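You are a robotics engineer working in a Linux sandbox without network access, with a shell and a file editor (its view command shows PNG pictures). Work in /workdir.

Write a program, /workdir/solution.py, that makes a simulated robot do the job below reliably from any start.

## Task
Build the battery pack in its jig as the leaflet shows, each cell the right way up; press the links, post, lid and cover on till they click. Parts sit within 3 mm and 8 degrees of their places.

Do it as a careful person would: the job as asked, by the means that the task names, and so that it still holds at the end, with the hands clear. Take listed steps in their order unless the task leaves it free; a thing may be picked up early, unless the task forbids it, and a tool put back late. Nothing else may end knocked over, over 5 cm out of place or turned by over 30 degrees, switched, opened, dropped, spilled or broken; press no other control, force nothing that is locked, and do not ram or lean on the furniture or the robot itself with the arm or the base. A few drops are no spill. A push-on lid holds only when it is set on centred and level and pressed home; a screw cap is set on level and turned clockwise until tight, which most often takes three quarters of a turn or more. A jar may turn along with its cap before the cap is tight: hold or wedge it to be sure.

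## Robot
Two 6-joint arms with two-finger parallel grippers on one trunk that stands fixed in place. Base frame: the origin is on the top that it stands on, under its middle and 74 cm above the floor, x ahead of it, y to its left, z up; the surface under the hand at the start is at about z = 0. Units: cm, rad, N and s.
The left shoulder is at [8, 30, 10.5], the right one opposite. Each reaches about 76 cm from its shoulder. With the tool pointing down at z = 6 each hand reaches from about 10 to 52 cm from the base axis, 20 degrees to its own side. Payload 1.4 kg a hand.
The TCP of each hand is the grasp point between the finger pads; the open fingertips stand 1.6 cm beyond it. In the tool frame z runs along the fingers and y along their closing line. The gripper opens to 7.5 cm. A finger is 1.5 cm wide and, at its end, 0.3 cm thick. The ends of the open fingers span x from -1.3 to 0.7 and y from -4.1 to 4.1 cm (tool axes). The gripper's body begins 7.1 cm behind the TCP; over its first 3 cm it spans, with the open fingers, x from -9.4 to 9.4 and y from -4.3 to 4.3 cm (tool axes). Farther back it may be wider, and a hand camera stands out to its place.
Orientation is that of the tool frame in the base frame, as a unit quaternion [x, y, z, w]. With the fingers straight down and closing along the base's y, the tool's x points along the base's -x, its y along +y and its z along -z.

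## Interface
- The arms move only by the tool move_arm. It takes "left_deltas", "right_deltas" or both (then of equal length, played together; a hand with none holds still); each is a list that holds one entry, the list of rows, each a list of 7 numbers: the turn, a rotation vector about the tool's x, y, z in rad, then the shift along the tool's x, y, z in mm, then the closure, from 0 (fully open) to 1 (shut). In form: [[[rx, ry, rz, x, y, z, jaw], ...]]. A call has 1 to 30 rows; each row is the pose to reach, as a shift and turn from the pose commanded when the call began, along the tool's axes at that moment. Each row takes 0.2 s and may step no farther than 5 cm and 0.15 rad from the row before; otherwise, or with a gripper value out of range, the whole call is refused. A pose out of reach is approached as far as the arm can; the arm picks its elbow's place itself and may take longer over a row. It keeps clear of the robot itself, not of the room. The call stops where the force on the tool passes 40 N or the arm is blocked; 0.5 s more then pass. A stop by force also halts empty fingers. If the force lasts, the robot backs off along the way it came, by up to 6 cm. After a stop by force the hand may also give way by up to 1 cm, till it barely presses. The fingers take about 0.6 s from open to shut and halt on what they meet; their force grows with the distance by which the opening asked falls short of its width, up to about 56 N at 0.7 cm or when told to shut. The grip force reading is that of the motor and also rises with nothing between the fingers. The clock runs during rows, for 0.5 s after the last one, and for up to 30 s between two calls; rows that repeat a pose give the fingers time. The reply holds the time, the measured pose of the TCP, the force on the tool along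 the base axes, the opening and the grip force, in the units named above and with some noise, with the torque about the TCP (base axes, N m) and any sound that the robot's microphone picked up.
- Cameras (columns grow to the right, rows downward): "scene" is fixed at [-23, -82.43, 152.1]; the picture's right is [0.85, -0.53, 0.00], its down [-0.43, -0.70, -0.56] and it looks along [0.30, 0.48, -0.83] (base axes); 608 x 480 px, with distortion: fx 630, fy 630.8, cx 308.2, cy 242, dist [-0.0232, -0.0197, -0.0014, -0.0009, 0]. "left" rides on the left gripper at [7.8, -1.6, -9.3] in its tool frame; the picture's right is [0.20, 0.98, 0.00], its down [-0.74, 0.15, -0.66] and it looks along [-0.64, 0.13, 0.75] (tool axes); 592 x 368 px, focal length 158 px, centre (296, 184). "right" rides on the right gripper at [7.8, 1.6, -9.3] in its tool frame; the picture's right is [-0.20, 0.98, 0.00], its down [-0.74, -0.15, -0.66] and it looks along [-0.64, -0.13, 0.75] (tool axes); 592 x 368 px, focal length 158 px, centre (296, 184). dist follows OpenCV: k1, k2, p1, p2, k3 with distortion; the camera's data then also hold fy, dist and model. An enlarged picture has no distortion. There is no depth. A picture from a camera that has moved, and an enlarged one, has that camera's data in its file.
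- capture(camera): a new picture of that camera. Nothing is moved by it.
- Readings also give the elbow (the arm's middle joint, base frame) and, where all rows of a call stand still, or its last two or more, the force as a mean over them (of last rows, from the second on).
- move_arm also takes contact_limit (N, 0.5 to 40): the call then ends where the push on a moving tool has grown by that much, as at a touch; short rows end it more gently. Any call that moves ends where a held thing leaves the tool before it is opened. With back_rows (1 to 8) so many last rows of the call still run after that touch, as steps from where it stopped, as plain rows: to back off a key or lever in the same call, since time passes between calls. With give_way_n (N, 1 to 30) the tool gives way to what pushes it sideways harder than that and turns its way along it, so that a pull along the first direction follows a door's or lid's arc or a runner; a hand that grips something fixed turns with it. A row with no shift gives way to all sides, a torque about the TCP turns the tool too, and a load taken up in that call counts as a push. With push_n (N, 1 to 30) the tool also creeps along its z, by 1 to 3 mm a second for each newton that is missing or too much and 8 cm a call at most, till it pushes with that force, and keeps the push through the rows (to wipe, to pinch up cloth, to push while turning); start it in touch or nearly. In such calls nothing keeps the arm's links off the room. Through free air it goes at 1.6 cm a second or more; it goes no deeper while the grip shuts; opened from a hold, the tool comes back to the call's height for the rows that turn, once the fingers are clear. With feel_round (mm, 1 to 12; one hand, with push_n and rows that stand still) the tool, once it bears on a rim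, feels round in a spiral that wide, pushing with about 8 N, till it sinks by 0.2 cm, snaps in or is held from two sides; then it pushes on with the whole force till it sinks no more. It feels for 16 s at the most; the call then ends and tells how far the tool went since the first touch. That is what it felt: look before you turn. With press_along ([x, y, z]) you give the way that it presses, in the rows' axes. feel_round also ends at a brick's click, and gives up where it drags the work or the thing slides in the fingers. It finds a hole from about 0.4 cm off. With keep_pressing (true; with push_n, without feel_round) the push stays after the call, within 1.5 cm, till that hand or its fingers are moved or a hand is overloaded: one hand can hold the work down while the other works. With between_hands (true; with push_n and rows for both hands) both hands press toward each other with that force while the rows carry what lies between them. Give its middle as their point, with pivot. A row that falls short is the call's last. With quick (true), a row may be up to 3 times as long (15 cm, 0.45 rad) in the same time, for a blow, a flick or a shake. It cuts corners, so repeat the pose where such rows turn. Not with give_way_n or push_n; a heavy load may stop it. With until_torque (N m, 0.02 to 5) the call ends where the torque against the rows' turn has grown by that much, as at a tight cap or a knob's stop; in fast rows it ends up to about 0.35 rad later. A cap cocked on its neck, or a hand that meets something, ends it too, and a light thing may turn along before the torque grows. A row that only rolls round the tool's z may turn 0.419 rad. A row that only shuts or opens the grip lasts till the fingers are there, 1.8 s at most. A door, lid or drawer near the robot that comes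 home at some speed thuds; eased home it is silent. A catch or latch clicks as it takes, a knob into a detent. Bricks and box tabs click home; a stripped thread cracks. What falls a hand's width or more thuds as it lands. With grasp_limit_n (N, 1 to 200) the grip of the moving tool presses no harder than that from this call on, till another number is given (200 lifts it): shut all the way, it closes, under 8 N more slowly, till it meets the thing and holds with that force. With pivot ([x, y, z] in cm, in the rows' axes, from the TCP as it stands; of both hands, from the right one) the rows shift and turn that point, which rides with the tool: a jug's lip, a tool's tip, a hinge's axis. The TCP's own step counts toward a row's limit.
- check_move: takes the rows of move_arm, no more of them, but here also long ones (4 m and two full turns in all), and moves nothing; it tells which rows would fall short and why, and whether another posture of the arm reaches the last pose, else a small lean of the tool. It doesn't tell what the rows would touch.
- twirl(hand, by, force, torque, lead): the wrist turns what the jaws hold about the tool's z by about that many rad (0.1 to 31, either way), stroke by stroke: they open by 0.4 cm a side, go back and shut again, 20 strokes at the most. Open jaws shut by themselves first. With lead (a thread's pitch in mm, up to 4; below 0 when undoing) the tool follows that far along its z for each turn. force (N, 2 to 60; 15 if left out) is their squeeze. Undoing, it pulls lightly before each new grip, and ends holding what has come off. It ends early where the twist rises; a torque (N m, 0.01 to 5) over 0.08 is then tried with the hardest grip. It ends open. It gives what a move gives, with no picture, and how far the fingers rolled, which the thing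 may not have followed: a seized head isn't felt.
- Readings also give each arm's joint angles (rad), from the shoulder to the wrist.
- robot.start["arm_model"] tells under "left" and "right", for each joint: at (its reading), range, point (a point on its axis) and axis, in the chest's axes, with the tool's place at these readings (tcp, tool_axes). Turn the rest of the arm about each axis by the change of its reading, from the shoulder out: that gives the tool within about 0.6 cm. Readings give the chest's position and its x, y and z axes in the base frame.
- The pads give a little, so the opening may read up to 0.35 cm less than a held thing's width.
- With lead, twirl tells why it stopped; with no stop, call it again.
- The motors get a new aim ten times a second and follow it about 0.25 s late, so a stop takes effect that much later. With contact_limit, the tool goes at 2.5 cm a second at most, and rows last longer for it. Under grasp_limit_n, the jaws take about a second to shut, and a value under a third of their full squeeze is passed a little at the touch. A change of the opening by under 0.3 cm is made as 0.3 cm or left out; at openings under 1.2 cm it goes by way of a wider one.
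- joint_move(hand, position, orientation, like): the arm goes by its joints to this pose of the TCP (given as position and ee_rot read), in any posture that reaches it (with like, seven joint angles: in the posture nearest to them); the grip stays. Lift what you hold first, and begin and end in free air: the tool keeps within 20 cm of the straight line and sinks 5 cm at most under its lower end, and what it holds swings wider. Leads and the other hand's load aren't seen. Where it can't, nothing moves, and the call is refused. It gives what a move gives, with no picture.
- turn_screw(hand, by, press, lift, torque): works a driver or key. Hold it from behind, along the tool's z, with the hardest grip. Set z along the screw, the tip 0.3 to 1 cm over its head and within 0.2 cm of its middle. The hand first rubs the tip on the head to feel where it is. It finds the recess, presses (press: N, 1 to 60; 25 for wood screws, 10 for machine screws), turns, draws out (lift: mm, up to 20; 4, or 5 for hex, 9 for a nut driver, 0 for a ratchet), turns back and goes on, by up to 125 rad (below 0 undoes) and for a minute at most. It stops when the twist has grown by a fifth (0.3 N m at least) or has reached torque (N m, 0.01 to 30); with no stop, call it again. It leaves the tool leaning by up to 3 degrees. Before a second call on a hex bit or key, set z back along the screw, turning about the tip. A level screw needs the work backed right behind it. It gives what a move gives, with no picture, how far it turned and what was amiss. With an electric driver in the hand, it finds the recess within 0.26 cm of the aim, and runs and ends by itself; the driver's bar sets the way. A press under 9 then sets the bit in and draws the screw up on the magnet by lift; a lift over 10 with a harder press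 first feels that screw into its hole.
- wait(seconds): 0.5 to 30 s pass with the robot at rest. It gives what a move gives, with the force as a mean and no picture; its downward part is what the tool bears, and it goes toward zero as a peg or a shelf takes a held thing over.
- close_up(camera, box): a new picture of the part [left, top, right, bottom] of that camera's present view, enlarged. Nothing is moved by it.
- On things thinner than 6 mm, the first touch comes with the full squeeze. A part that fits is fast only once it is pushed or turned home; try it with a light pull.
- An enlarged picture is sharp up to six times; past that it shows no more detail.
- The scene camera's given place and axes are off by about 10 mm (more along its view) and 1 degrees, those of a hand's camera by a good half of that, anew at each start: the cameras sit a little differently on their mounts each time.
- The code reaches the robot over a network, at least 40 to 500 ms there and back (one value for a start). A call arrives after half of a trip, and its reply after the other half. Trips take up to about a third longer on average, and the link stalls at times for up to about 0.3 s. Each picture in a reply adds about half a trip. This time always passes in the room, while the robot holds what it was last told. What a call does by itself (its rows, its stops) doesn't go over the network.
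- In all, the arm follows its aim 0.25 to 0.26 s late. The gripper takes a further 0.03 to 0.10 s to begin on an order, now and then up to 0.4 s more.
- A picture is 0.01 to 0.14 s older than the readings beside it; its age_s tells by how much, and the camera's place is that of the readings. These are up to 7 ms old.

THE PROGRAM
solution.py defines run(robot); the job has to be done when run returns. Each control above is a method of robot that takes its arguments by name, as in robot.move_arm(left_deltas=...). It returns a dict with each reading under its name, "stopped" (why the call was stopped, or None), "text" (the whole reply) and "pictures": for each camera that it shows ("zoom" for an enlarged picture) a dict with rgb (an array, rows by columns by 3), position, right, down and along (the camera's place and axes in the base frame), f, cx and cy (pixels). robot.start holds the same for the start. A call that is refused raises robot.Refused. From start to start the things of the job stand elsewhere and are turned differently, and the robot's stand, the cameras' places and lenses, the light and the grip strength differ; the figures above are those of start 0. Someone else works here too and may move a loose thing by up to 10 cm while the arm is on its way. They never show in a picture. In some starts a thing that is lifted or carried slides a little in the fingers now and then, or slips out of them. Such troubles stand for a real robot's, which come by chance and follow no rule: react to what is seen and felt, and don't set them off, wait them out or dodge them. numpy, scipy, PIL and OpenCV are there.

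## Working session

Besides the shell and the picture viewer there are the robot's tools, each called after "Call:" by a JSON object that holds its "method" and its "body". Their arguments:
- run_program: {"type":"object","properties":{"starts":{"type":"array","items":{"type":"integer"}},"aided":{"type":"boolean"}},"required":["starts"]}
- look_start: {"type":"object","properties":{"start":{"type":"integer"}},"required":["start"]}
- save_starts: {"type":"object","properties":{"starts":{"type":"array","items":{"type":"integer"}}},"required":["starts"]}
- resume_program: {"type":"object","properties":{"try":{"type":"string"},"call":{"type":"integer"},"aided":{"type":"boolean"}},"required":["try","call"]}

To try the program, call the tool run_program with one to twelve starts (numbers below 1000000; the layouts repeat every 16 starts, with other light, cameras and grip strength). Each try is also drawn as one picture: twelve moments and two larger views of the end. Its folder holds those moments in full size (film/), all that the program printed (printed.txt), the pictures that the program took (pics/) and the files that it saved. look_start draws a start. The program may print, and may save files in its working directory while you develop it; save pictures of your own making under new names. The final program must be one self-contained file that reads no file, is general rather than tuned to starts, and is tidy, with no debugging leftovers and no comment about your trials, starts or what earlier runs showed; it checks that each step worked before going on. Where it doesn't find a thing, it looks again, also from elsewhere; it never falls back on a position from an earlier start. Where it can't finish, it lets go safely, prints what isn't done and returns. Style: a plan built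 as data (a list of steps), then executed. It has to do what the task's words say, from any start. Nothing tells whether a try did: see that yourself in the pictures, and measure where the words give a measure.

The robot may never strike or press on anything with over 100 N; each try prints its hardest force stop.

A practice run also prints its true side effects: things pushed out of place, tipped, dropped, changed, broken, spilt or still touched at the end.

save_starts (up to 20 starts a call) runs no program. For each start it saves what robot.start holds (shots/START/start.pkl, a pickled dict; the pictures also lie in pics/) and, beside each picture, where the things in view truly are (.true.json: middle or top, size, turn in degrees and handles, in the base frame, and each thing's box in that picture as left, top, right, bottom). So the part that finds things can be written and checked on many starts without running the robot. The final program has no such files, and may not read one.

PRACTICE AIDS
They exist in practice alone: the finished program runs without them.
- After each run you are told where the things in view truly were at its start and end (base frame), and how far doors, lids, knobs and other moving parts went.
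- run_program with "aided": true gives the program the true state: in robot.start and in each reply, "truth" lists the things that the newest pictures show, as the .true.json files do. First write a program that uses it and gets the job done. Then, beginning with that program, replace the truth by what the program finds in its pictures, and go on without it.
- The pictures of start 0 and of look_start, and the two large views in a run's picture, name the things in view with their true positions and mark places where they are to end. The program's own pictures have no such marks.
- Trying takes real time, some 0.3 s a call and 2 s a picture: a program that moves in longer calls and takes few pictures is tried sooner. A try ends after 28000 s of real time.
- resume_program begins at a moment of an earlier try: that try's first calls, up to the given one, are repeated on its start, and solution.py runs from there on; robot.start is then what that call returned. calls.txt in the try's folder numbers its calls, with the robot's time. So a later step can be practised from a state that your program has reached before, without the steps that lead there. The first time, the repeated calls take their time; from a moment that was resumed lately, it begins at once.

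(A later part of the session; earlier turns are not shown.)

```bash
cd /workdir && cat src/f_sight.py src/g_ground.py
```

```text
# ---------------------------------------------------------------- finding and measuring

VIEW = np.array([592, 368])
POCKET_FLOOR = 0.3
# How a fallen thing may be tilted out of a rest, and how high its lowest point may lie.
TILTS = np.r_[[EYE], spin(X, [-0.4, 0.4]), spin(Y, [-0.4, 0.4])]
PERCHES = np.array([0.3, 1.5, 4.0])


@dataclass
class Sighting:
    """One fit of a thing to a picture, what the filter needs to learn from it, and the guess that it began with."""
    pose: np.ndarray
    edges: float
    paint: float
    evidence: tuple
    guess: np.ndarray
    askew: bool

    @property
    def merit(self):
        return self.edges + 0.5 * self.paint - 0.08 * self.askew

    @property
    def good(self):
        return self.edges > 0.62 and self.paint > -0.1 and self.merit > 0.85


def best_of(sightings):
    return max(sightings, key=lambda sighting: sighting.merit, default=None)


def alike(kind, first, second, turn=0.3, way=0.8):
    steps = offset(first @ kind.twins, second)
    return bool(((length(steps[:, :3]) < turn) & (length(steps[:, 3:]) < way)).any())


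def in_line(kind, poses, perches, eye, spot):
    """Poses shifted till a thing's middle is on the line from the eye to a spot, and its lowest point on a perch."""
    centred = shift(*-carry(poses, kind.shape.middle[None])[:, 0].T) @ poses
    heights = perches - carry(centred, kind.shape.corners)[..., Z].min(1, keepdims=True)
    return (shift(*(eye + (spot - eye) * (heights[..., None] - eye[Z]) / (spot - eye)[Z]).T) @ centred).reshape(-1, 4, 4)


class Sight:
    """What is known about the bench, and the ways of looking that keep it up to date."""

    def __init__(self, robot):
        self.robot = robot
        self.arms = [Arm(robot, side) for side in SIDES]
        self.things = [Thing(kind) for kind in KINDS for _ in range(kind.count)]
        self.belief = Belief(self.arms, self.things)
        self.at_work = False

    def all(self, kind):
        return [thing for thing in self.things if thing.kind is kind]

    def one(self, kind):
        return self.all(kind)[0]

    def known(self):
        return [thing for thing in self.things if thing.pose is not None]

    def missing(self, kind):
        return [thing for thing in self.all(kind) if thing.pose is None]

    def placed(self, arm, things):
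        back = inverse(arm.eye())
        return [(thing.shape, back @ thing.place()) for thing in things]

    def others(self, arm, thing):
        return self.placed(arm, [other for other in self.known() if other is not thing])

    def picture(self, arm, around=None, bare=False):
        """A picture of the arm's camera, enlarged around some points of the table if they are given."""
        self.belief.forget_play(arm)
        if around is None:
            data = self.robot.capture(camera=arm.side)["pictures"][arm.side]
        else:
            points = carry(inverse(arm.eye()), around)
            pixels = np.clip(158.1 * points[:, :2] / np.maximum(points[:, 2:], 2) + VIEW / 2, 0, VIEW)
            half = VIEW / 2 * np.clip(((np.ptp(pixels, axis=0) + 12) / VIEW).max() * 1.1, 1 / 6, 1)
            middle = np.clip((pixels.min(0) + pixels.max(0)) / 2, half, VIEW - half)
            frame = [int(round(edge)) for edge in (*(middle - half), *(middle + half))]
            data = self.robot.close_up(camera=arm.side, box=frame)["pictures"]["zoom"]
        picture = Picture(data, arm.balance, arm.table)
        if not bare:
            solids = finger_solids(arm.gap, -6.9) + [GRIPPER_BODY]
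            picture.covered = picture.mask([(solids, inverse(arm.mount()))], 1 + picture.focal / 200)
        return picture

    def close_picture(self, arm, thing, margin):
        corners = carry(thing.place(), thing.shape.corners)
        return self.picture(arm, (corners[:, None] + margin * grid([-1, 1], [-1, 1], [0])).reshape(-1, 3))

    def calibrate(self, arm):
        """Learns the camera's colours from the grey gripper and the table, and its place from the fingers."""
        arm.open_to(FULL_GAP)
        tint = tints(self.robot.capture(camera=arm.side)["pictures"][arm.side]["rgb"])
        grey, table = (np.median(part.reshape(-1, 3), 0) for part in (tint[320:360, 270:320], tint[:150]))
        arm.balance, arm.table = np.r_[grey[:2], table[2]], (table - grey)[:2]
        fingers = Thing(Kind("fingers", Shape(*finger_solids(arm.gap))))
        fingers.pose, fingers.holder = EYE, arm
        picture = self.picture(arm, carry(arm.place(), grid([0], [-6, 6], [2.5, -2])), bare=True)
        sighting = best_of(self.measure(arm, picture, fingers, []) for _ in range(3))
        if sighting.edges < 0.7:
            raise Trouble(f"the {arm.side} camera does not show its fingers clearly")
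        self.belief.learn(*sighting.evidence)

    def measure(self, arm, picture, thing, others=None, hint=None):
        """Fits a thing to a picture, from a hint, from where it is expected, or from where its paint matches."""
        shape, sightings = thing.shape, []
        others = self.others(arm, thing) if others is None else others
        expected, slopes, spread = self.belief.expect(arm, thing)
        chosen = picture.unhidden(shape, expected, shape.spots, others, itself=False)
        for attempt in range(3):
            start = expected if hint is None else hint
            if attempt != (hint is None and picture.blur(shape, expected, spread) > 3):
                start = picture.climb(shape, expected[None], np.linalg.cholesky(spread)[None], chosen)[0][0]
            pose, information, edges = picture.fit(shape, start, expected, spread, others)
            match, whole = picture.paint_match(shape, pose, picture.unhidden(shape, pose, shape.spots, others))
            step = offset(expected, pose)
            likely = step @ np.linalg.solve(spread, step) < 45
            sightings.append(Sighting(pose, edges * likely, match / max(whole, 1), (slopes, spread, step, information),
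                                      thing.pose, thing.askew))
            best = best_of(sightings)
            if best.edges > 0.8 or (attempt and best.paint < 0):
                break
        return best

    def look(self, arm, thing, picture=None, edges=1.0):
        """Measures a thing that should be about where it is thought to be; tells whether it is.
        Of a thing that is sure to be there, that share of its edges will do, whatever its paint."""
        if picture is None:
            picture = self.close_picture(arm, thing, np.sqrt(np.trace(self.belief.expect(arm, thing)[2][3:, 3:])))
        sighting = self.measure(arm, picture, thing)
        seen = sighting.good or sighting.edges > edges
        if seen:
            self.belief.learn(*sighting.evidence)
        return seen

    def refit(self, arm, thing, pose, doubts):
        """Measures a thing that is sure to be near a pose, allowing it more and more likely turns and shifts."""
        thing.pose, tried = pose, []
        picture = self.close_picture(arm, thing, 0.7)
        for number, (turns, shifts) in enumerate(doubts):
            self.unsure(thing, pose, turns, shifts)
            sighting = self.measure(arm, picture, thing)
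            tried.append((sighting.merit - 0.06 * number, number, sighting))
            if sighting.good or sighting.edges > 0.7:
                break
        _, number, sighting = max(tried)
        self.unsure(thing, pose, *doubts[number])
        if sighting.edges > 0.45:
            self.belief.learn(*sighting.evidence)
        return sighting

    def in_view(self, arm, picture, thing):
        """The share of the thing's near side that the picture can show, and how well its paint matches there."""
        shape, pose = thing.shape, inverse(arm.eye()) @ thing.place()
        spots = carry(pose, shape.spots)
        front = (spots * (shape.normals @ pose[:3, :3].T)).sum(1) < 0
        pixels = picture.project(spots)
        shown = front & picture.inside(pixels) & ~picture.covered[picture.index(pixels)] & (spots[:, 2] > 1)
        shown[shown] = picture.unhidden(shape, pose, shape.spots[shown], self.others(arm, thing), itself=False)
        match, whole = picture.paint_match(shape, pose, shown)
        return shown.sum() / front.sum(), match / max(whole, 1)

    def tied(self, arm):
        """Whether the arm knows where it stands among the things found so far."""
        return min((np.trace(self.belief.expect(arm, thing)[2][3:, 3:]) for thing in self.known()), default=0) < 0.7

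    def pockets(self, kind):
        """The floors of the pockets in which such things can stand."""
        floors = [np.zeros((0, 3))]
        for wanted, owner, places in ((CELL, RACK, POCKETS), (CELL, BASE, HOLES), (SENSOR, STAND, [(0, 0)])):
            holder = self.one(owner)
            if kind is wanted and holder.pose is not None and not holder.loose:
                floors.append(carry(holder.place(), np.array([[x, y, POCKET_FLOOR] for x, y in places])))
        return np.concatenate(floors)

    def buried(self, kind, pose):
        """Whether a thing at this pose would reach into the table or, outside of pockets, into a known thing."""
        spots = carry(pose, kind.shape.spots)
        inside = spots[:, Z] < -0.4
        for other in self.known():
            own = carry(inverse(other.place()), spots)
            inside |= np.any([solid.contains(own, -0.25) for solid in other.shape.solids], 0)
        beside = (length(spots[:, None, :2] - self.pockets(kind)[:, :2]) > 1.5).all(1)
        return (inside & beside).mean() > 0.03

    def guesses(self, arm, picture, kind, starts, turns, shifts):
        """The likeliest poses near these for a thing not yet known, going by paint alone. Its likely turns
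        are about the table's axes; its likely shifts are the columns of a matrix."""
        eye, shape, some = arm.eye(), kind.shape, slice(None, None, 2)
        starts = starts[np.argsort(-picture.paint_match(shape, inverse(eye) @ starts, some)[0])[:36]]
        steps, back = np.zeros((len(starts), 6, 6)), np.swapaxes(starts[:, :3, :3], 1, 2)
        steps[:, :3, :3], steps[:, 3:, 3:] = back * turns, back @ shifts
        steps[:, 3:, :3] = np.cross(shape.middle, steps[:, :3, :3], axisb=1, axisc=1)
        poses, matches = picture.climb(shape, inverse(eye) @ starts, steps, some, 24, 7)
        shares = matches / np.maximum(picture.paint_match(shape, poses, some)[1], 1)
        found = []
        for index in np.argsort(-shares * np.abs(matches) ** 0.5):
            pose = eye @ poses[index]
            if shares[index] > 0.1 and len(found) < 3 and not any(alike(kind, pose, other) for other in found):
                found += [] if self.taken(arm, kind, pose) or self.buried(kind, pose) else [pose]
        return found

    def resting_guesses(self, arm, picture, kind, spot):
        """Guesses for a thing that stands in a pocket or rests on the table."""
        pockets = [pocket for pocket in self.pockets(kind) if length(pocket[:2] - spot[:2]) < 1.5]
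        if pockets:
            starts, slack = shift(*pockets[0]) @ kind.rests[:-1], 0.15
        else:
            starts, slack = shift(*spot[:2]) @ kind.lies, 0.5 + 0.1 * kind.shape.radius
        return self.guesses(arm, picture, kind, starts, (0, 0, 0.25), np.diag([slack, slack, 0]))

    def fallen_guesses(self, arm, picture, kind, spot):
        """Guesses for a thing that has fallen over on the table, on the line of sight to a spot."""
        starts, slack = in_line(kind, kind.falls, np.zeros(1), arm.eye()[:3, 3], spot), 0.5 + 0.1 * kind.shape.radius
        return self.guesses(arm, picture, kind, starts, (0, 0, 0.25), np.diag([slack, slack, 0]))

    def askew_guesses(self, arm, picture, kind, spot):
        """Guesses for a thing that lies tilted or raised somewhere on the line of sight to a spot."""
        eye = arm.eye()[:3, 3]
        sight, slack = unit(spot - eye), 0.3 + 0.1 * kind.shape.radius
        starts = in_line(kind, (TILTS[:, None] @ np.r_[kind.lies, kind.falls]).reshape(-1, 4, 4), PERCHES, eye, spot)
        fellows = [thing for thing in self.known() if thing.kind is kind]
        picture = picture.without([(shape.solids, pose) for shape, pose in self.placed(arm, fellows)])
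        shifts = slack * np.eye(3) + (1 - slack / 2) * np.outer(sight, sight)
        return self.guesses(arm, picture, kind, starts, (0.22,) * 3, shifts)

    def taken(self, arm, kind, pose):
        """Whether a known thing could be the one that the arm sees at this pose."""
        for other in self.known():
            if other.kind is kind:
                away = carry(inverse(other.place()) @ pose, kind.shape.middle[None])[0] - kind.shape.middle
                if away @ np.linalg.solve(self.belief.expect(arm, other)[2][3:, 3:] + 0.25 * np.eye(3), away) < 10:
                    return True
        return False

    def unsure(self, thing, pose, turns, shifts):
        """Gives a thing a pose, with likely errors along its holder's axes."""
        spread = doubt(pose, turns, shifts)
        if thing.kind.round:
            spread[Z] = spread[:, Z] = 0
        thing.pose = pose
        self.belief.restart(thing, spread)

    def lay(self, thing, pose, askew=False):
        """Takes a thing to be loose, and about at this pose.
        A round one that lies askew is rolled till its y is level."""
        thing.holder, thing.askew = None, askew
        if askew:
            roll = math.atan2(pose[Z, Y], pose[Z, X]) * thing.kind.round
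            self.unsure(thing, pose @ spin(Z, roll), (0.12,) * 3, (0.5,) * 3)
        else:
            self.unsure(thing, pose, (0.004, 0.004, 0.12), (0.5, 0.5, 0.03))

    def try_out(self, arm, picture, thing, guess, askew, hint=None):
        """Measures a missing thing as if it were known to be about at this pose."""
        self.lay(thing, guess, askew)
        sighting = self.measure(arm, picture, thing, hint=hint)
        sighting.edges *= self.in_view(arm, picture, thing)[0] > 0.45
        thing.pose = None
        if askew and self.buried(thing.kind, arm.eye() @ sighting.pose):
            sighting.edges = 0
        return sighting

    def identify(self, arm, picture, thing, spot, anyhow, hunch=None):
        """Tries to make out a missing thing about a spot, if need be lying anyhow; tells whether it did.
        A thing whose ends differ has to fit clearly better one way round than the other."""
        kind = thing.kind
        tried = [] if hunch is None else [self.try_out(arm, picture, thing, hunch, thing.askew)]
        for guess in self.resting_guesses(arm, picture, kind, spot):
            if not any(alike(kind, guess, one.guess) and not one.askew for one in tried):
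                tried.append(self.try_out(arm, picture, thing, guess, False))
        if anyhow and len(kind.falls) and not any(one.merit > 1.1 and one.guess is hunch for one in tried):
            tried += [self.try_out(arm, picture, thing, guess, False)
                      for guess in self.fallen_guesses(arm, picture, kind, spot)]
        if anyhow and not any(one.merit > 1.1 for one in tried):
            for guess in self.askew_guesses(arm, picture, kind, spot):
                rough = self.try_out(arm, picture, thing, guess, True)
                tried += [rough, self.try_out(arm, picture, thing, arm.eye() @ rough.pose, True)]
        good = [one for one in tried if one.good]
        best = max(good, key=lambda one: one.merit + 0.1 * (one.guess is hunch), default=None)
        if best and len(kind.twins) == 1 and (hunch is None or not alike(kind, hunch, best.guess)):
            turned = self.try_out(arm, picture, thing, best.guess @ spin(Z, PI), best.askew, best.pose @ spin(Z, PI))
            best = best_of([best, turned]) if abs(best.merit - turned.merit) > 0.05 else None
        if best and best.good and not self.taken(arm, kind, arm.eye() @ best.pose):
            self.lay(thing, best.guess, best.askew)
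            self.belief.learn(*best.evidence)
        return thing.pose is not None

    def blobs(self, arm, picture, kind, paints):
        """Points on the table for each patch of these paints that could be such a thing and that
        no known thing explains, nearest first."""
        plain_paint = kind.paint in ("steel", "black", "shiny")
        alike_things = [thing for thing in self.known() if plain_paint or set(paints) & set(thing.shape.paints)]
        grow = 1 + picture.focal / 100
        explained = picture.mask([(shape.solids, pose) for shape, pose in self.placed(arm, alike_things)], grow)
        ground = (picture.off_table < 3) | (picture.score("wood") > 0) | picture.mask(
            [(shape.solids, pose) for shape, pose in self.placed(arm, self.known())], grow)
        mask = np.uint8(np.any([picture.score(paint) > 0 for paint in paints], 0) & ~explained & ~picture.covered)
        _, labels, stats, _ = cv2.connectedComponentsWithStats(cv2.morphologyEx(mask, cv2.MORPH_CLOSE, disc(1)))
        eye, found = arm.eye(), []
        for label in np.flatnonzero(stats[1:, cv2.CC_STAT_AREA] > picture.focal ** 2 / 2500) + 1:
            patch = np.uint8(labels == label)
            rays = picture.rays(np.argwhere(patch)[:, ::-1]) @ eye[:3, :3].T
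            if (unit(rays)[:, Z] > -0.3).any():
                continue
            depths = (kind.shape.middle[Z] * 1.3 - eye[Z, 3]) / rays[:, Z]
            points = eye[:3, 3] + rays * depths[:, None]
            size = ((depths / picture.focal) ** 2 / length(rays)).sum() / (kind.shape.spot_area * len(kind.shape.spots))
            rim = (cv2.dilate(patch, disc(grow + 3)) > cv2.dilate(patch, disc(grow))) & ~picture.covered
            on_table = ground[rim].sum() > rim.sum() * (0.6 if kind is SENSOR else 0.35)
            if 0.05 < size < (2 if kind is CELL else 0.7) and on_table and length(points.mean(0) - eye[:3, 3]) < 56:
                found.append(points)
        return sorted(found, key=lambda points: length(points.mean(0) - eye[:3, 3]))

    def find_all(self, arm, picture, kind):
        """Makes out the missing things of a kind that a close picture shows."""
        eye = arm.eye()
        for pocket in sorted(self.pockets(kind), key=lambda point: length(point - eye[:3, 3])):
            shown = picture.inside(picture.project(carry(inverse(eye), pocket + kind.shape.corners))).all()
            if shown and self.missing(kind) and not self.taken(arm, kind, shift(*pocket)):
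                self.identify(arm, picture, self.missing(kind)[0], pocket, False)
        for points in self.blobs(arm, picture, kind, kind.clues):
            in_pocket = length(self.pockets(kind)[:, :2] - points.mean(0)[:2]).min(initial=9) < 2
            if self.missing(kind) and (self.at_work or not (in_pocket or kind is SENSOR)):
                self.identify(arm, picture, self.missing(kind)[0], points.mean(0), self.at_work)

    def discover(self, arm, picture):
        """Takes a close look at whatever in a whole picture could be a missing thing."""
        for kind in KINDS:
            spots = []
            for _ in range(6):
                blobs = self.blobs(arm, picture, kind, kind.clues) if self.missing(kind) else []
                blobs = [points for points in blobs if all(length(points.mean(0) - spot) > 2 for spot in spots)]
                if not blobs:
                    break
                spots.append(blobs[0].mean(0))
                margin = grid([-1, 1], [-1, 1], [-1, 1]) * (1.2 + 0.1 * kind.shape.radius)
                close = self.picture(arm, (blobs[0][:, None] + margin).reshape(-1, 3))
                for wanted in (kind, CELL, SENSOR)[:3 if kind in (RACK, STAND) else 1]:
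                    self.find_all(arm, close, wanted)


# ---------------------------------------------------------------- free space

CORNER, EXTENT = np.array([-15, -100]), (95, 200)
SQUARES = grid(*map(np.arange, EXTENT)) + CORNER + 0.5
TALL, LOW = 25, 6
TUCKED_RADIUS, TUCKED_HEIGHT = 22, 17
FINE, NEAR, WIDE = range(3)
# Boxes as (front, middle, half width, top): those that the robot keeps round the arms' feet, the mast's
# foot and the mast, and the whole plate under each arm.
FRAME = np.array([[8.1, 30, 9.8, 4.33], [8.1, -30, 9.8, 4.33], [3.5, 0, 3.2, 3.5], [1.6, 0, 1.0, 99]])
PLATES = {side: np.array([[8.1, 30 * sign, 11.8, 5.5]]) for side, sign in SIDES.items()}


def distances(arms, spots):
    """How far spots on the table are from each arm's axis."""
    return length(spots[:, None] - np.array([arm.axis() for arm in arms]))


class Ground:
    """How high unknown things may stand on each square of the table: no higher than where a camera saw past."""

    def __init__(self, arms):
        self.heights = np.where(distances(arms, SQUARES).min(1) < TUCKED_RADIUS + 12, TUCKED_HEIGHT - 6, TALL)
        self.pictures = []

    def carve(self, things):
        for arm, joints, picture in self.pictures:
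            eye = arm.eye(joints)
            table = cv2.medianBlur(np.uint8(picture.off_table < 3), 5) > 0
            known = picture.mask([(thing.shape.solids, inverse(eye) @ thing.place()) for thing in things], 4)
            bare, low = (cv2.erode(np.uint8(mask & ~picture.covered), disc(2)) > 0 for mask in (table, table | known))
            for level in range(0, TALL, 3):
                points = carry(inverse(eye), np.c_[SQUARES, np.full(len(SQUARES), level)])
                pixels = picture.project(points)
                shown = picture.inside(pixels) & (points[:, Z] > 1) & (eye[Z, 3] - level > 0.3 * length(points))
                free = shown & (bare if level < LOW else low)[picture.index(pixels)]
                self.heights[free] = np.minimum(self.heights[free], level)
        self.pictures = []


class Relief:
    """The heights of all that stands on the table, by the millimetre, grown by a fine, a near and a wide margin.
    What is unknown is taken to end that much sooner than the cameras have shown."""

    def __init__(self, ground, arms, things, daring):
        ground.carve(things)
        bodies = [carry(thing.place(), solid.corners) for thing in things for solid in thing.shape.solids]
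        layer = np.zeros(np.multiply(EXTENT, 10), np.uint8)
        for corners in sorted(bodies, key=lambda corners: corners[:, Z].max()):
            hull = cv2.convexHull(np.int32((corners[:, :2] - CORNER) * 10)[:, ::-1].copy())
            cv2.fillConvexPoly(layer, hull, round(10 * corners[:, Z].max()))
        ground.heights[cv2.dilate(layer[5::10, 5::10].copy(), disc(2)).ravel() > 0] = 0
        self.bare = cv2.erode(np.uint8(ground.heights == 0).reshape(EXTENT), disc(3)).ravel() > 0
        unknown = ground.heights * (ground.heights > LOW) * (distances(arms, SQUARES).min(1) > 10)
        unknown = cv2.erode(np.uint8(unknown).reshape(EXTENT), disc(daring)).ravel()
        mast = length(SQUARES - np.mean([arm.axis() for arm in arms], 0) + [6, 0]) < 5.5 - 0.3 * daring
        unknown = np.uint8(np.where(mast, TALL, unknown)).reshape(EXTENT)
        layer, self.layers = np.maximum(layer, np.kron(unknown, np.full((10, 10), 10, np.uint8))), []
        for margin in (1, 4, 10):
            layer = cv2.dilate(layer, disc(margin))
            self.layers.append(layer)

    def room(self, points, margin):
        """How far the lowest of some points stays above what is under it."""
        layer = self.layers[margin]
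        index = np.clip(((points[..., :2] - CORNER) * 10).astype(int), 0, np.subtract(layer.shape, 1))
        return (points[..., Z] - layer[index[..., 0], index[..., 1]] / 10).min(-1)


def finger_points():
    shares = np.linspace(0, 1, 4)[:, None, None]
    outlines = [solid.outlines for solid in finger_solids(1, -6.3)]
    rings = np.concatenate([low + shares * (high - low) for low, high in outlines])
    return np.concatenate([rings.reshape(-1, 3)] + [rings[:, side] + share * (rings[:, side + 1] - rings[:, side])
                                                    for side in (0, 2) for share in (0.25, 0.5, 0.75)])


FINGER_POINTS = finger_points()
BODY_POINTS = np.r_[grid(np.linspace(-9.4, 0.9, 7), np.linspace(-4.3, 4.3, 5), [-6.3]),
                    grid([-9.4, -4.4, 0.9], [-4.3, 0, 4.3], [-9, -12, -16]),
                    grid([4, 7.3, 9.7], [-2.9, 0, 2.9], [-9.6, -12.5])]


def spread_fingers(gaps):
    return FINGER_POINTS + np.sign(FINGER_POINTS) * [0, 1, 0] * (np.reshape(gaps, (-1, 1, 1)) - 1) / 2


def hand_points(arm, joints, gaps):
    """Points on the fingers, and on the gripper's body, the camera and the wrist."""
    tools, gaps = arm.place(joints), np.reshape(gaps, (-1, 1, 1))
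    body = BODY_POINTS + np.sign(BODY_POINTS) * [0, 1, 0] * np.maximum(gaps / 2 - 1.3, 0) * (BODY_POINTS[:, Z:] > -7)
    elbow, pitch, wrist = (pose[:, :3, 3] for pose in arm.foot(arm.errors) @ np.array(links(arm.side, joints)[:3]))
    forearm = np.stack([wrist, pitch, 0.7 * pitch + 0.3 * elbow], 1) - [0, 0, 3.5]
    forearm[..., Z] += TALL * (forearm[..., Z] > TUCKED_HEIGHT + 4)
    return carry(tools, spread_fingers(gaps)), np.concatenate([carry(tools, body), forearm], 1)


def column_room(side, joints, points):
    """How far groups of points, in the robot's own axes, stay from an arm's foot, shoulder and upper arm."""
    hub = (shoulder(side) @ spin(Z, joints[..., 0]) @ shift(2))[..., None, :3, 3]
    upper = unit(links(side, joints)[0][..., None, :3, 3] - hub)
    along = np.clip(((points - hub) * upper).sum(-1, keepdims=True), 0, UPPER_ARM)
    foot = np.hypot(length(points[..., :2] - shoulder(side)[:2, 3]), np.maximum(points[..., Z] - 5, 0))
    return np.min([foot - 3.8, length(points - hub) - 4.5, length(points - hub - along * upper) - 2.4], (0, -1))


def box_room(boxes, points):
    """How far groups of points, in the robot's own axes, stay from boxes of its frame."""
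    x, y, z = np.moveaxis(points[..., None], -2, 0)
    beyond = np.stack([x - boxes[:, 0], np.abs(y - boxes[:, 1]) - boxes[:, 2], z - boxes[:, 3]])
    return (np.linalg.norm(np.maximum(beyond, 0), axis=0) + np.minimum(beyond.max(0), 0)).min((-1, -2))


def own_room(arm, joints, gaps):
    """How far the hand stays from where the robot would stop it short of itself."""
    tools = forward(arm.side, joints)
    fingers, body = carry(tools, spread_fingers(gaps)), carry(tools, np.r_[
        grid(np.linspace(-9.4, -0.2, 5), np.linspace(-4.8, 4.8, 5), [-7.1, -9, -12]),
        carry(camera_mount(arm.side), grid([-1.6, 0, 1.6], [-2, 0, 2], [-0.2, 0.6]))])
    return np.min([column_room(arm.side, joints, np.concatenate([fingers, body], 1)) - 0.5,
                   box_room(FRAME, fingers) - 1.6, box_room(FRAME, body) - 2.0], 0)
```

```bash
cd /workdir && cat src/h_planner.py
```

```text
# ---------------------------------------------------------------- planning

OPEN_TO_TAKE, OPEN_TO_LEAVE = 1.5, 0.6
RETREAT = 3.0
STOP_COST = 5.0
MOST_FAILURES = 6
PARKED = -0.55


@dataclass
class Goal:
    """Where a part is to end, how far above that it may be let go, and how far the tool should lean at most."""
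    pose: np.ndarray
    drops: tuple
    steepest: float


@dataclass
class Move:
    """An arm's next errand: to take a thing, or to leave it at a pose (final, or a stop on the way)."""
    arm: Arm
    thing: Thing
    grasp: Grasp
    tool: np.ndarray
    target: np.ndarray = None
    drop: float = 0.0
    final: bool = False


def above(tool, height):
    """The pose from which the fingers come down: straight above, but square to their closing line."""
    way = unit(EYE[Z, :3] - tool[..., Z, Y, None] * tool[..., :3, Y])
    return shift(*np.moveaxis(height * way, -1, 0)) @ tool


def eased(tool, give):
    """A steep tool pose turned back about its pads by up to that much, and lifted a little for it."""
    lean = np.arctan2(-tool[..., Z, X], -tool[..., Z, Z])
    turn = np.clip(np.abs(lean) - 0.45, 0, give)
    return shift(z=turn) @ tool @ shift(z=1) @ spin(Y, turn * np.sign(lean)) @ shift(z=-1) if give else tool


def raised(arm, joints, height):
    """A posture lifted till the tool is that high: straight up as far as that goes, then by the shoulder
    or, from close to the arm's axis, toward the tucked posture."""
    pose = arm.place(joints)
    for posture in arm.joints_for(shift(z=np.linspace(0, max(height - pose[Z, 3], 0), 12)) @ pose):
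        if joint_room(posture) < min(0.1, joint_room(joints) - 1e-6):
            break
        joints = posture
    if length(pose[:2, 3] - arm.axis()) > TUCKED_RADIUS:
        postures = joints - np.outer(np.arange(0, min(1.0, joints[1] - LOWEST[1] - 0.1), 0.01), np.eye(6)[1])
    else:
        postures = np.linspace(joints, np.r_[tucked(arm, heading_of(arm, joints))[:5], joints[5]], 40)
    high = arm.place(postures)[:, Z, 3] > height - 0.01
    return postures[high.argmax() if high.any() else -1]


def tucked(arm, heading):
    return backward(arm.side, over_table(arm.side, heading, TUCKED_RADIUS, TUCKED_HEIGHT))


def heading_of(arm, joints):
    return float(np.clip(-SIDES[arm.side] * joints[0], -1.3, 1.25))


def swung(arm, joints):
    """The same posture, turned away from the mast."""
    return np.r_[-SIDES[arm.side] * min(heading_of(arm, joints), 0.8), joints[1:]]


class Planner:
    """Chooses arms, grasps, stops and routes for the bench as it is known just now.
    The more daring it is, the closer it comes to the robot and the less it opens the fingers."""

    def __init__(self, arms, relief, failures, daring):
        self.arms, self.relief, self.failures = arms, relief, failures
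        self.slack, self.opening = 0.12 * daring, OPEN_TO_TAKE - 0.15 * daring

    def robot_room(self, arm, joints, gaps, points):
        """How far the hand stays from its own arm and from the other, which is parked."""
        other = self.arms[arm is self.arms[0]]
        points = carry(inverse(other.foot(other.errors)), points)
        return np.min([own_room(arm, joints, gaps), column_room(other.side, tucked(other, PARKED), points) - 2.0,
                       box_room(PLATES[other.side], points) - 0.2], 0)

    def tool_costs(self, arm, tools, gaps, lift):
        """How awkward each tool pose is, coming down from that far above; infinite where it will not do."""
        costs = np.full(tools.shape[:-2], np.inf)
        some = (np.abs(tools[..., Z, Y]) < 0.48) & (tools[..., Z, Z] < -0.3)
        joints = arm.joints_for(np.stack([tools[some], above(tools[some], lift)]))
        room = joint_room(joints).min(0)
        some[some], joints, room = room > 0.07, joints[:, room > 0.07], room[room > 0.07]
        if not some.any():
            return costs
        tools, gaps = tools[some], np.broadcast_to(gaps, some.shape)[some]
        fingers, body = hand_points(arm, joints[0], gaps)
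        under, aside = self.relief.room(fingers, FINE), np.full(len(gaps), np.inf)
        close = (distances(self.arms, tools[:, :2, 3]).min(1) < 20) | (tools[:, X, 3] < 12)
        if close.any():
            points = np.concatenate([fingers[close], body[close]], 1)
            aside[close] = np.min([self.robot_room(arm, each, gaps[close], points) for each in joints[:, close]], 0)
        failed = sum(length(tools[:, :3] * [8, 8, 8, 1] - move.tool[:3] * [8, 8, 8, 1]).max(1) < 2
                     for move in self.failures if move.arm is arm)
        clear = (under > -0.1) & (aside > -self.slack) & (self.relief.room(body, NEAR) > 0.8)
        costs[some] = (np.where(clear & (failed < MOST_FAILURES), 0, np.inf)
                       + 30 * np.maximum(0.17 - under, 0) + 0.7 * (self.relief.room(fingers, NEAR) < 0.12)
                       + 4 * np.maximum(1.0 - aside, 0) ** 2 + np.clip(2.3 - self.relief.room(body, WIDE), 0, 2)
                       + 40 * np.maximum(0.3 - room, 0) ** 2 + 4 * (1 + tools[:, Z, Z]) + 0.5 * failed ** 2
                       + 10 * tools[:, Z, Y] ** 2)
        return costs

    def fits(self, arm, tool, gap):
        return np.isfinite(self.tool_costs(arm, tool[None], gap, RETREAT)[0])

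    def hold_costs(self, holds, twins, poses, openings=None, lift=RETREAT, give=0.0):
        """For each pose of a part and each hold (an arm and a grasp): the least cost, and the tool's pose for it."""
        costs, tools, openings = [], [], openings or [self.opening]
        for arm, some in itertools.groupby(holds, key=lambda hold: hold[0]):
            chosen = [grasp for _, grasp in some]
            options = eased(poses[:, None, None] @ twins[:, None] @ np.array([grasp.pose for grasp in chosen]), give)
            widths = np.array([grasp.width for grasp in chosen])
            each = np.max([self.tool_costs(arm, options, widths + opening, lift) for opening in openings], 0)
            costs.append(each.min(1))
            tools.append(np.take_along_axis(options, each.argmin(1)[:, None, :, None, None], 1)[:, 0])
        return np.concatenate(costs, 1), np.concatenate(tools, 1)

    def hover(self, kind, pose):
        """How far above this pose a part is clear of all around it."""
        return max(0.9 - self.relief.room(carry(pose, np.r_[kind.shape.corners, kind.shape.spots]) * [1, 1, 0], NEAR)
                   - carry(pose, kind.shape.corners)[:, Z].min(), 1.2)

    def stops(self, kind, rests):
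        """Groups of poses on free table at which a part can be set down, one group for each spot."""
        reach = distances(self.arms, SQUARES).min(1)
        spots = SQUARES[self.relief.bare & (reach < 48) & (reach > 16) & (SQUARES[:, X] > 14)]
        around = grid(*[np.linspace(-1, 1, 13)] * 2, [0])
        around = around[length(around) <= 1] * (kind.shape.radius + 0.5)
        spots = spots[self.relief.room(np.c_[spots, np.zeros(len(spots))][:, None] + around, WIDE) == 0]
        lies, groups = kind.turned(rests), []
        while len(spots):
            spot = spots[np.argmin(distances(self.arms, spots).max(1))]
            spots = spots[length(spots - spot) > (6 if len(lies) > 2 else 3.5)]
            groups.append(shift(*spot) @ lies)
        return groups

    def stop_move(self, arm, stops):
        """The cheapest of these stops for the thing that an arm holds, if one will do."""
        grasp = Grasp(inverse(arm.held.pose), arm.width, 0)
        costs, tools = self.hold_costs([(arm, grasp)], arm.held.kind.twins, stops, give=arm.held.kind.give)
        if np.isfinite(costs.min()):
            return Move(arm, arm.held, grasp, tools[costs.argmin(), 0], stops[costs.argmin()])

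    def any_stop(self, arm):
        """A move that rids an arm of what it holds, if need be from a little above the table."""
        stops = np.concatenate(self.stops(arm.held.kind, arm.held.kind.rests) or [[EYE]])
        for drop in (0.0, 0.5, 1.0):
            move = self.stop_move(arm, shift(z=drop) @ stops)
            if move:
                return move
        raise Trouble("there is no room on the table")

    def next_move(self, things, goal):
        """The first move on the cheapest way for one of these like things to the goal, if there is a way."""
        kind, held = things[0].kind, isinstance(things[0].holder, Arm)
        holds = [(arm, grasp) for arm in self.arms for grasp in kind.grasps]
        twins, few_twins = kind.twins, kind.twins[::3 if kind.round else 1]
        if held:
            arm = things[0].holder
            holds.append((arm, Grasp(inverse(things[0].pose), arm.width, 0)))
            taking, take_tools = np.r_[[np.inf] * (len(holds) - 1), 0][None], None
        else:
            places = np.array([thing.place() for thing in things])
            taking, take_tools = self.hold_costs(holds, twins, places)
        own = np.array([grasp.cost for _, grasp in holds])
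        lift = max(self.hover(kind, goal.pose) - min(goal.drops), RETREAT)
        ends = [self.hold_costs(holds, twins, shift(z=[drop]) @ goal.pose, (0, OPEN_TO_LEAVE),
                                max(lift - drop, RETREAT)) for drop in goal.drops]
        ending = np.concatenate([costs + drop + 3 * STOP_COST * (tools[..., Z, Z] > -math.cos(goal.steepest))
                                 for (costs, tools), drop in zip(ends, goal.drops)])
        to_go = ending.min(0)
        for rests, bearable in ((kind.rests[:kind.parks], STOP_COST + 1), (kind.rests, 8 * STOP_COST)):
            groups = self.stops(kind, rests) if len(rests) and (taking + own + to_go).min() > bearable else []
            if groups:
                stops = np.concatenate(groups)
                stopping = {give: np.concatenate([self.hold_costs(holds, few_twins, group, give=give)[0]
                                                  for group in groups]) for give in {0, kind.give}}
                regrasps = np.where(np.arange(len(holds)) < len(holds) - held, own, np.inf)
                for _ in range(4):
                    by_stop = stopping[kind.give] + STOP_COST + (stopping[0] + regrasps + to_go).min(1, keepdims=True)
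                    to_go = np.minimum(to_go, by_stop.min(0))
        totals = taking + own + to_go
        which, hold = np.unravel_index(totals.argmin(), totals.shape)
        if not np.isfinite(totals.min()):
            return None
        arm, grasp = holds[hold]
        if not held:
            return Move(arm, things[which], grasp, take_tools[which, hold])
        if ending[:, hold].min() == to_go[hold]:
            end = ending[:, hold].argmin()
            return Move(arm, things[0], grasp, ends[end][1][0, hold], goal.pose, goal.drops[end], True)
        return self.stop_move(arm, stops[by_stop[:, hold].argmin()][None])

    def route_cost(self, arm, stations):
        """How much of a route passes close to something; infinite if it passes too close."""
        joints = np.concatenate([np.linspace(start, end, int(np.abs(end - start).max() / 0.025) + 2)
                                 for start, end in zip(stations, stations[1:])])
        points = list(hand_points(arm, joints, arm.gap))
        if arm.held:
            points.append(carry(arm.place(joints) @ arm.held.pose, arm.held.shape.corners))
        points = np.concatenate(points, 1)
        near, wide = (self.relief.room(points, margin) for margin in (NEAR, WIDE))
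        aside = self.robot_room(arm, joints, arm.gap, points)
        if near.min() < 0.6 or aside.min() < -0.6 - self.slack:
            return np.inf
        return np.clip(2 - np.minimum(wide, aside), 0, 2).sum() + 0.01 * len(joints)

    def route(self, arm, end):
        """Stations from where the arm is to a posture: up, across and down, or else first swung away from the
        mast, or drawn in close to its own axis."""
        start = arm.joints
        routes = [[raised(arm, start, height), raised(arm, end, height)] for height in (11, 14, 17, 21, 25)]
        routes += [[first, swung(arm, first), swung(arm, last), last] for first, last in routes] + [
            [first, tucked(arm, heading_of(arm, first)), tucked(arm, heading_of(arm, last)), last]
            for first, last in routes[1:3]]
        costs = [self.route_cost(arm, stations) + 0.1 * number for number, stations in enumerate(routes)]
        if not np.isfinite(min(costs)):
            raise Trouble("the way is blocked")
        stations = [start, *routes[np.argmin(costs)], end]
        return [one for before, one in zip(stations, stations[1:]) if np.abs(one - before).max() > 1e-6] or [end]
```

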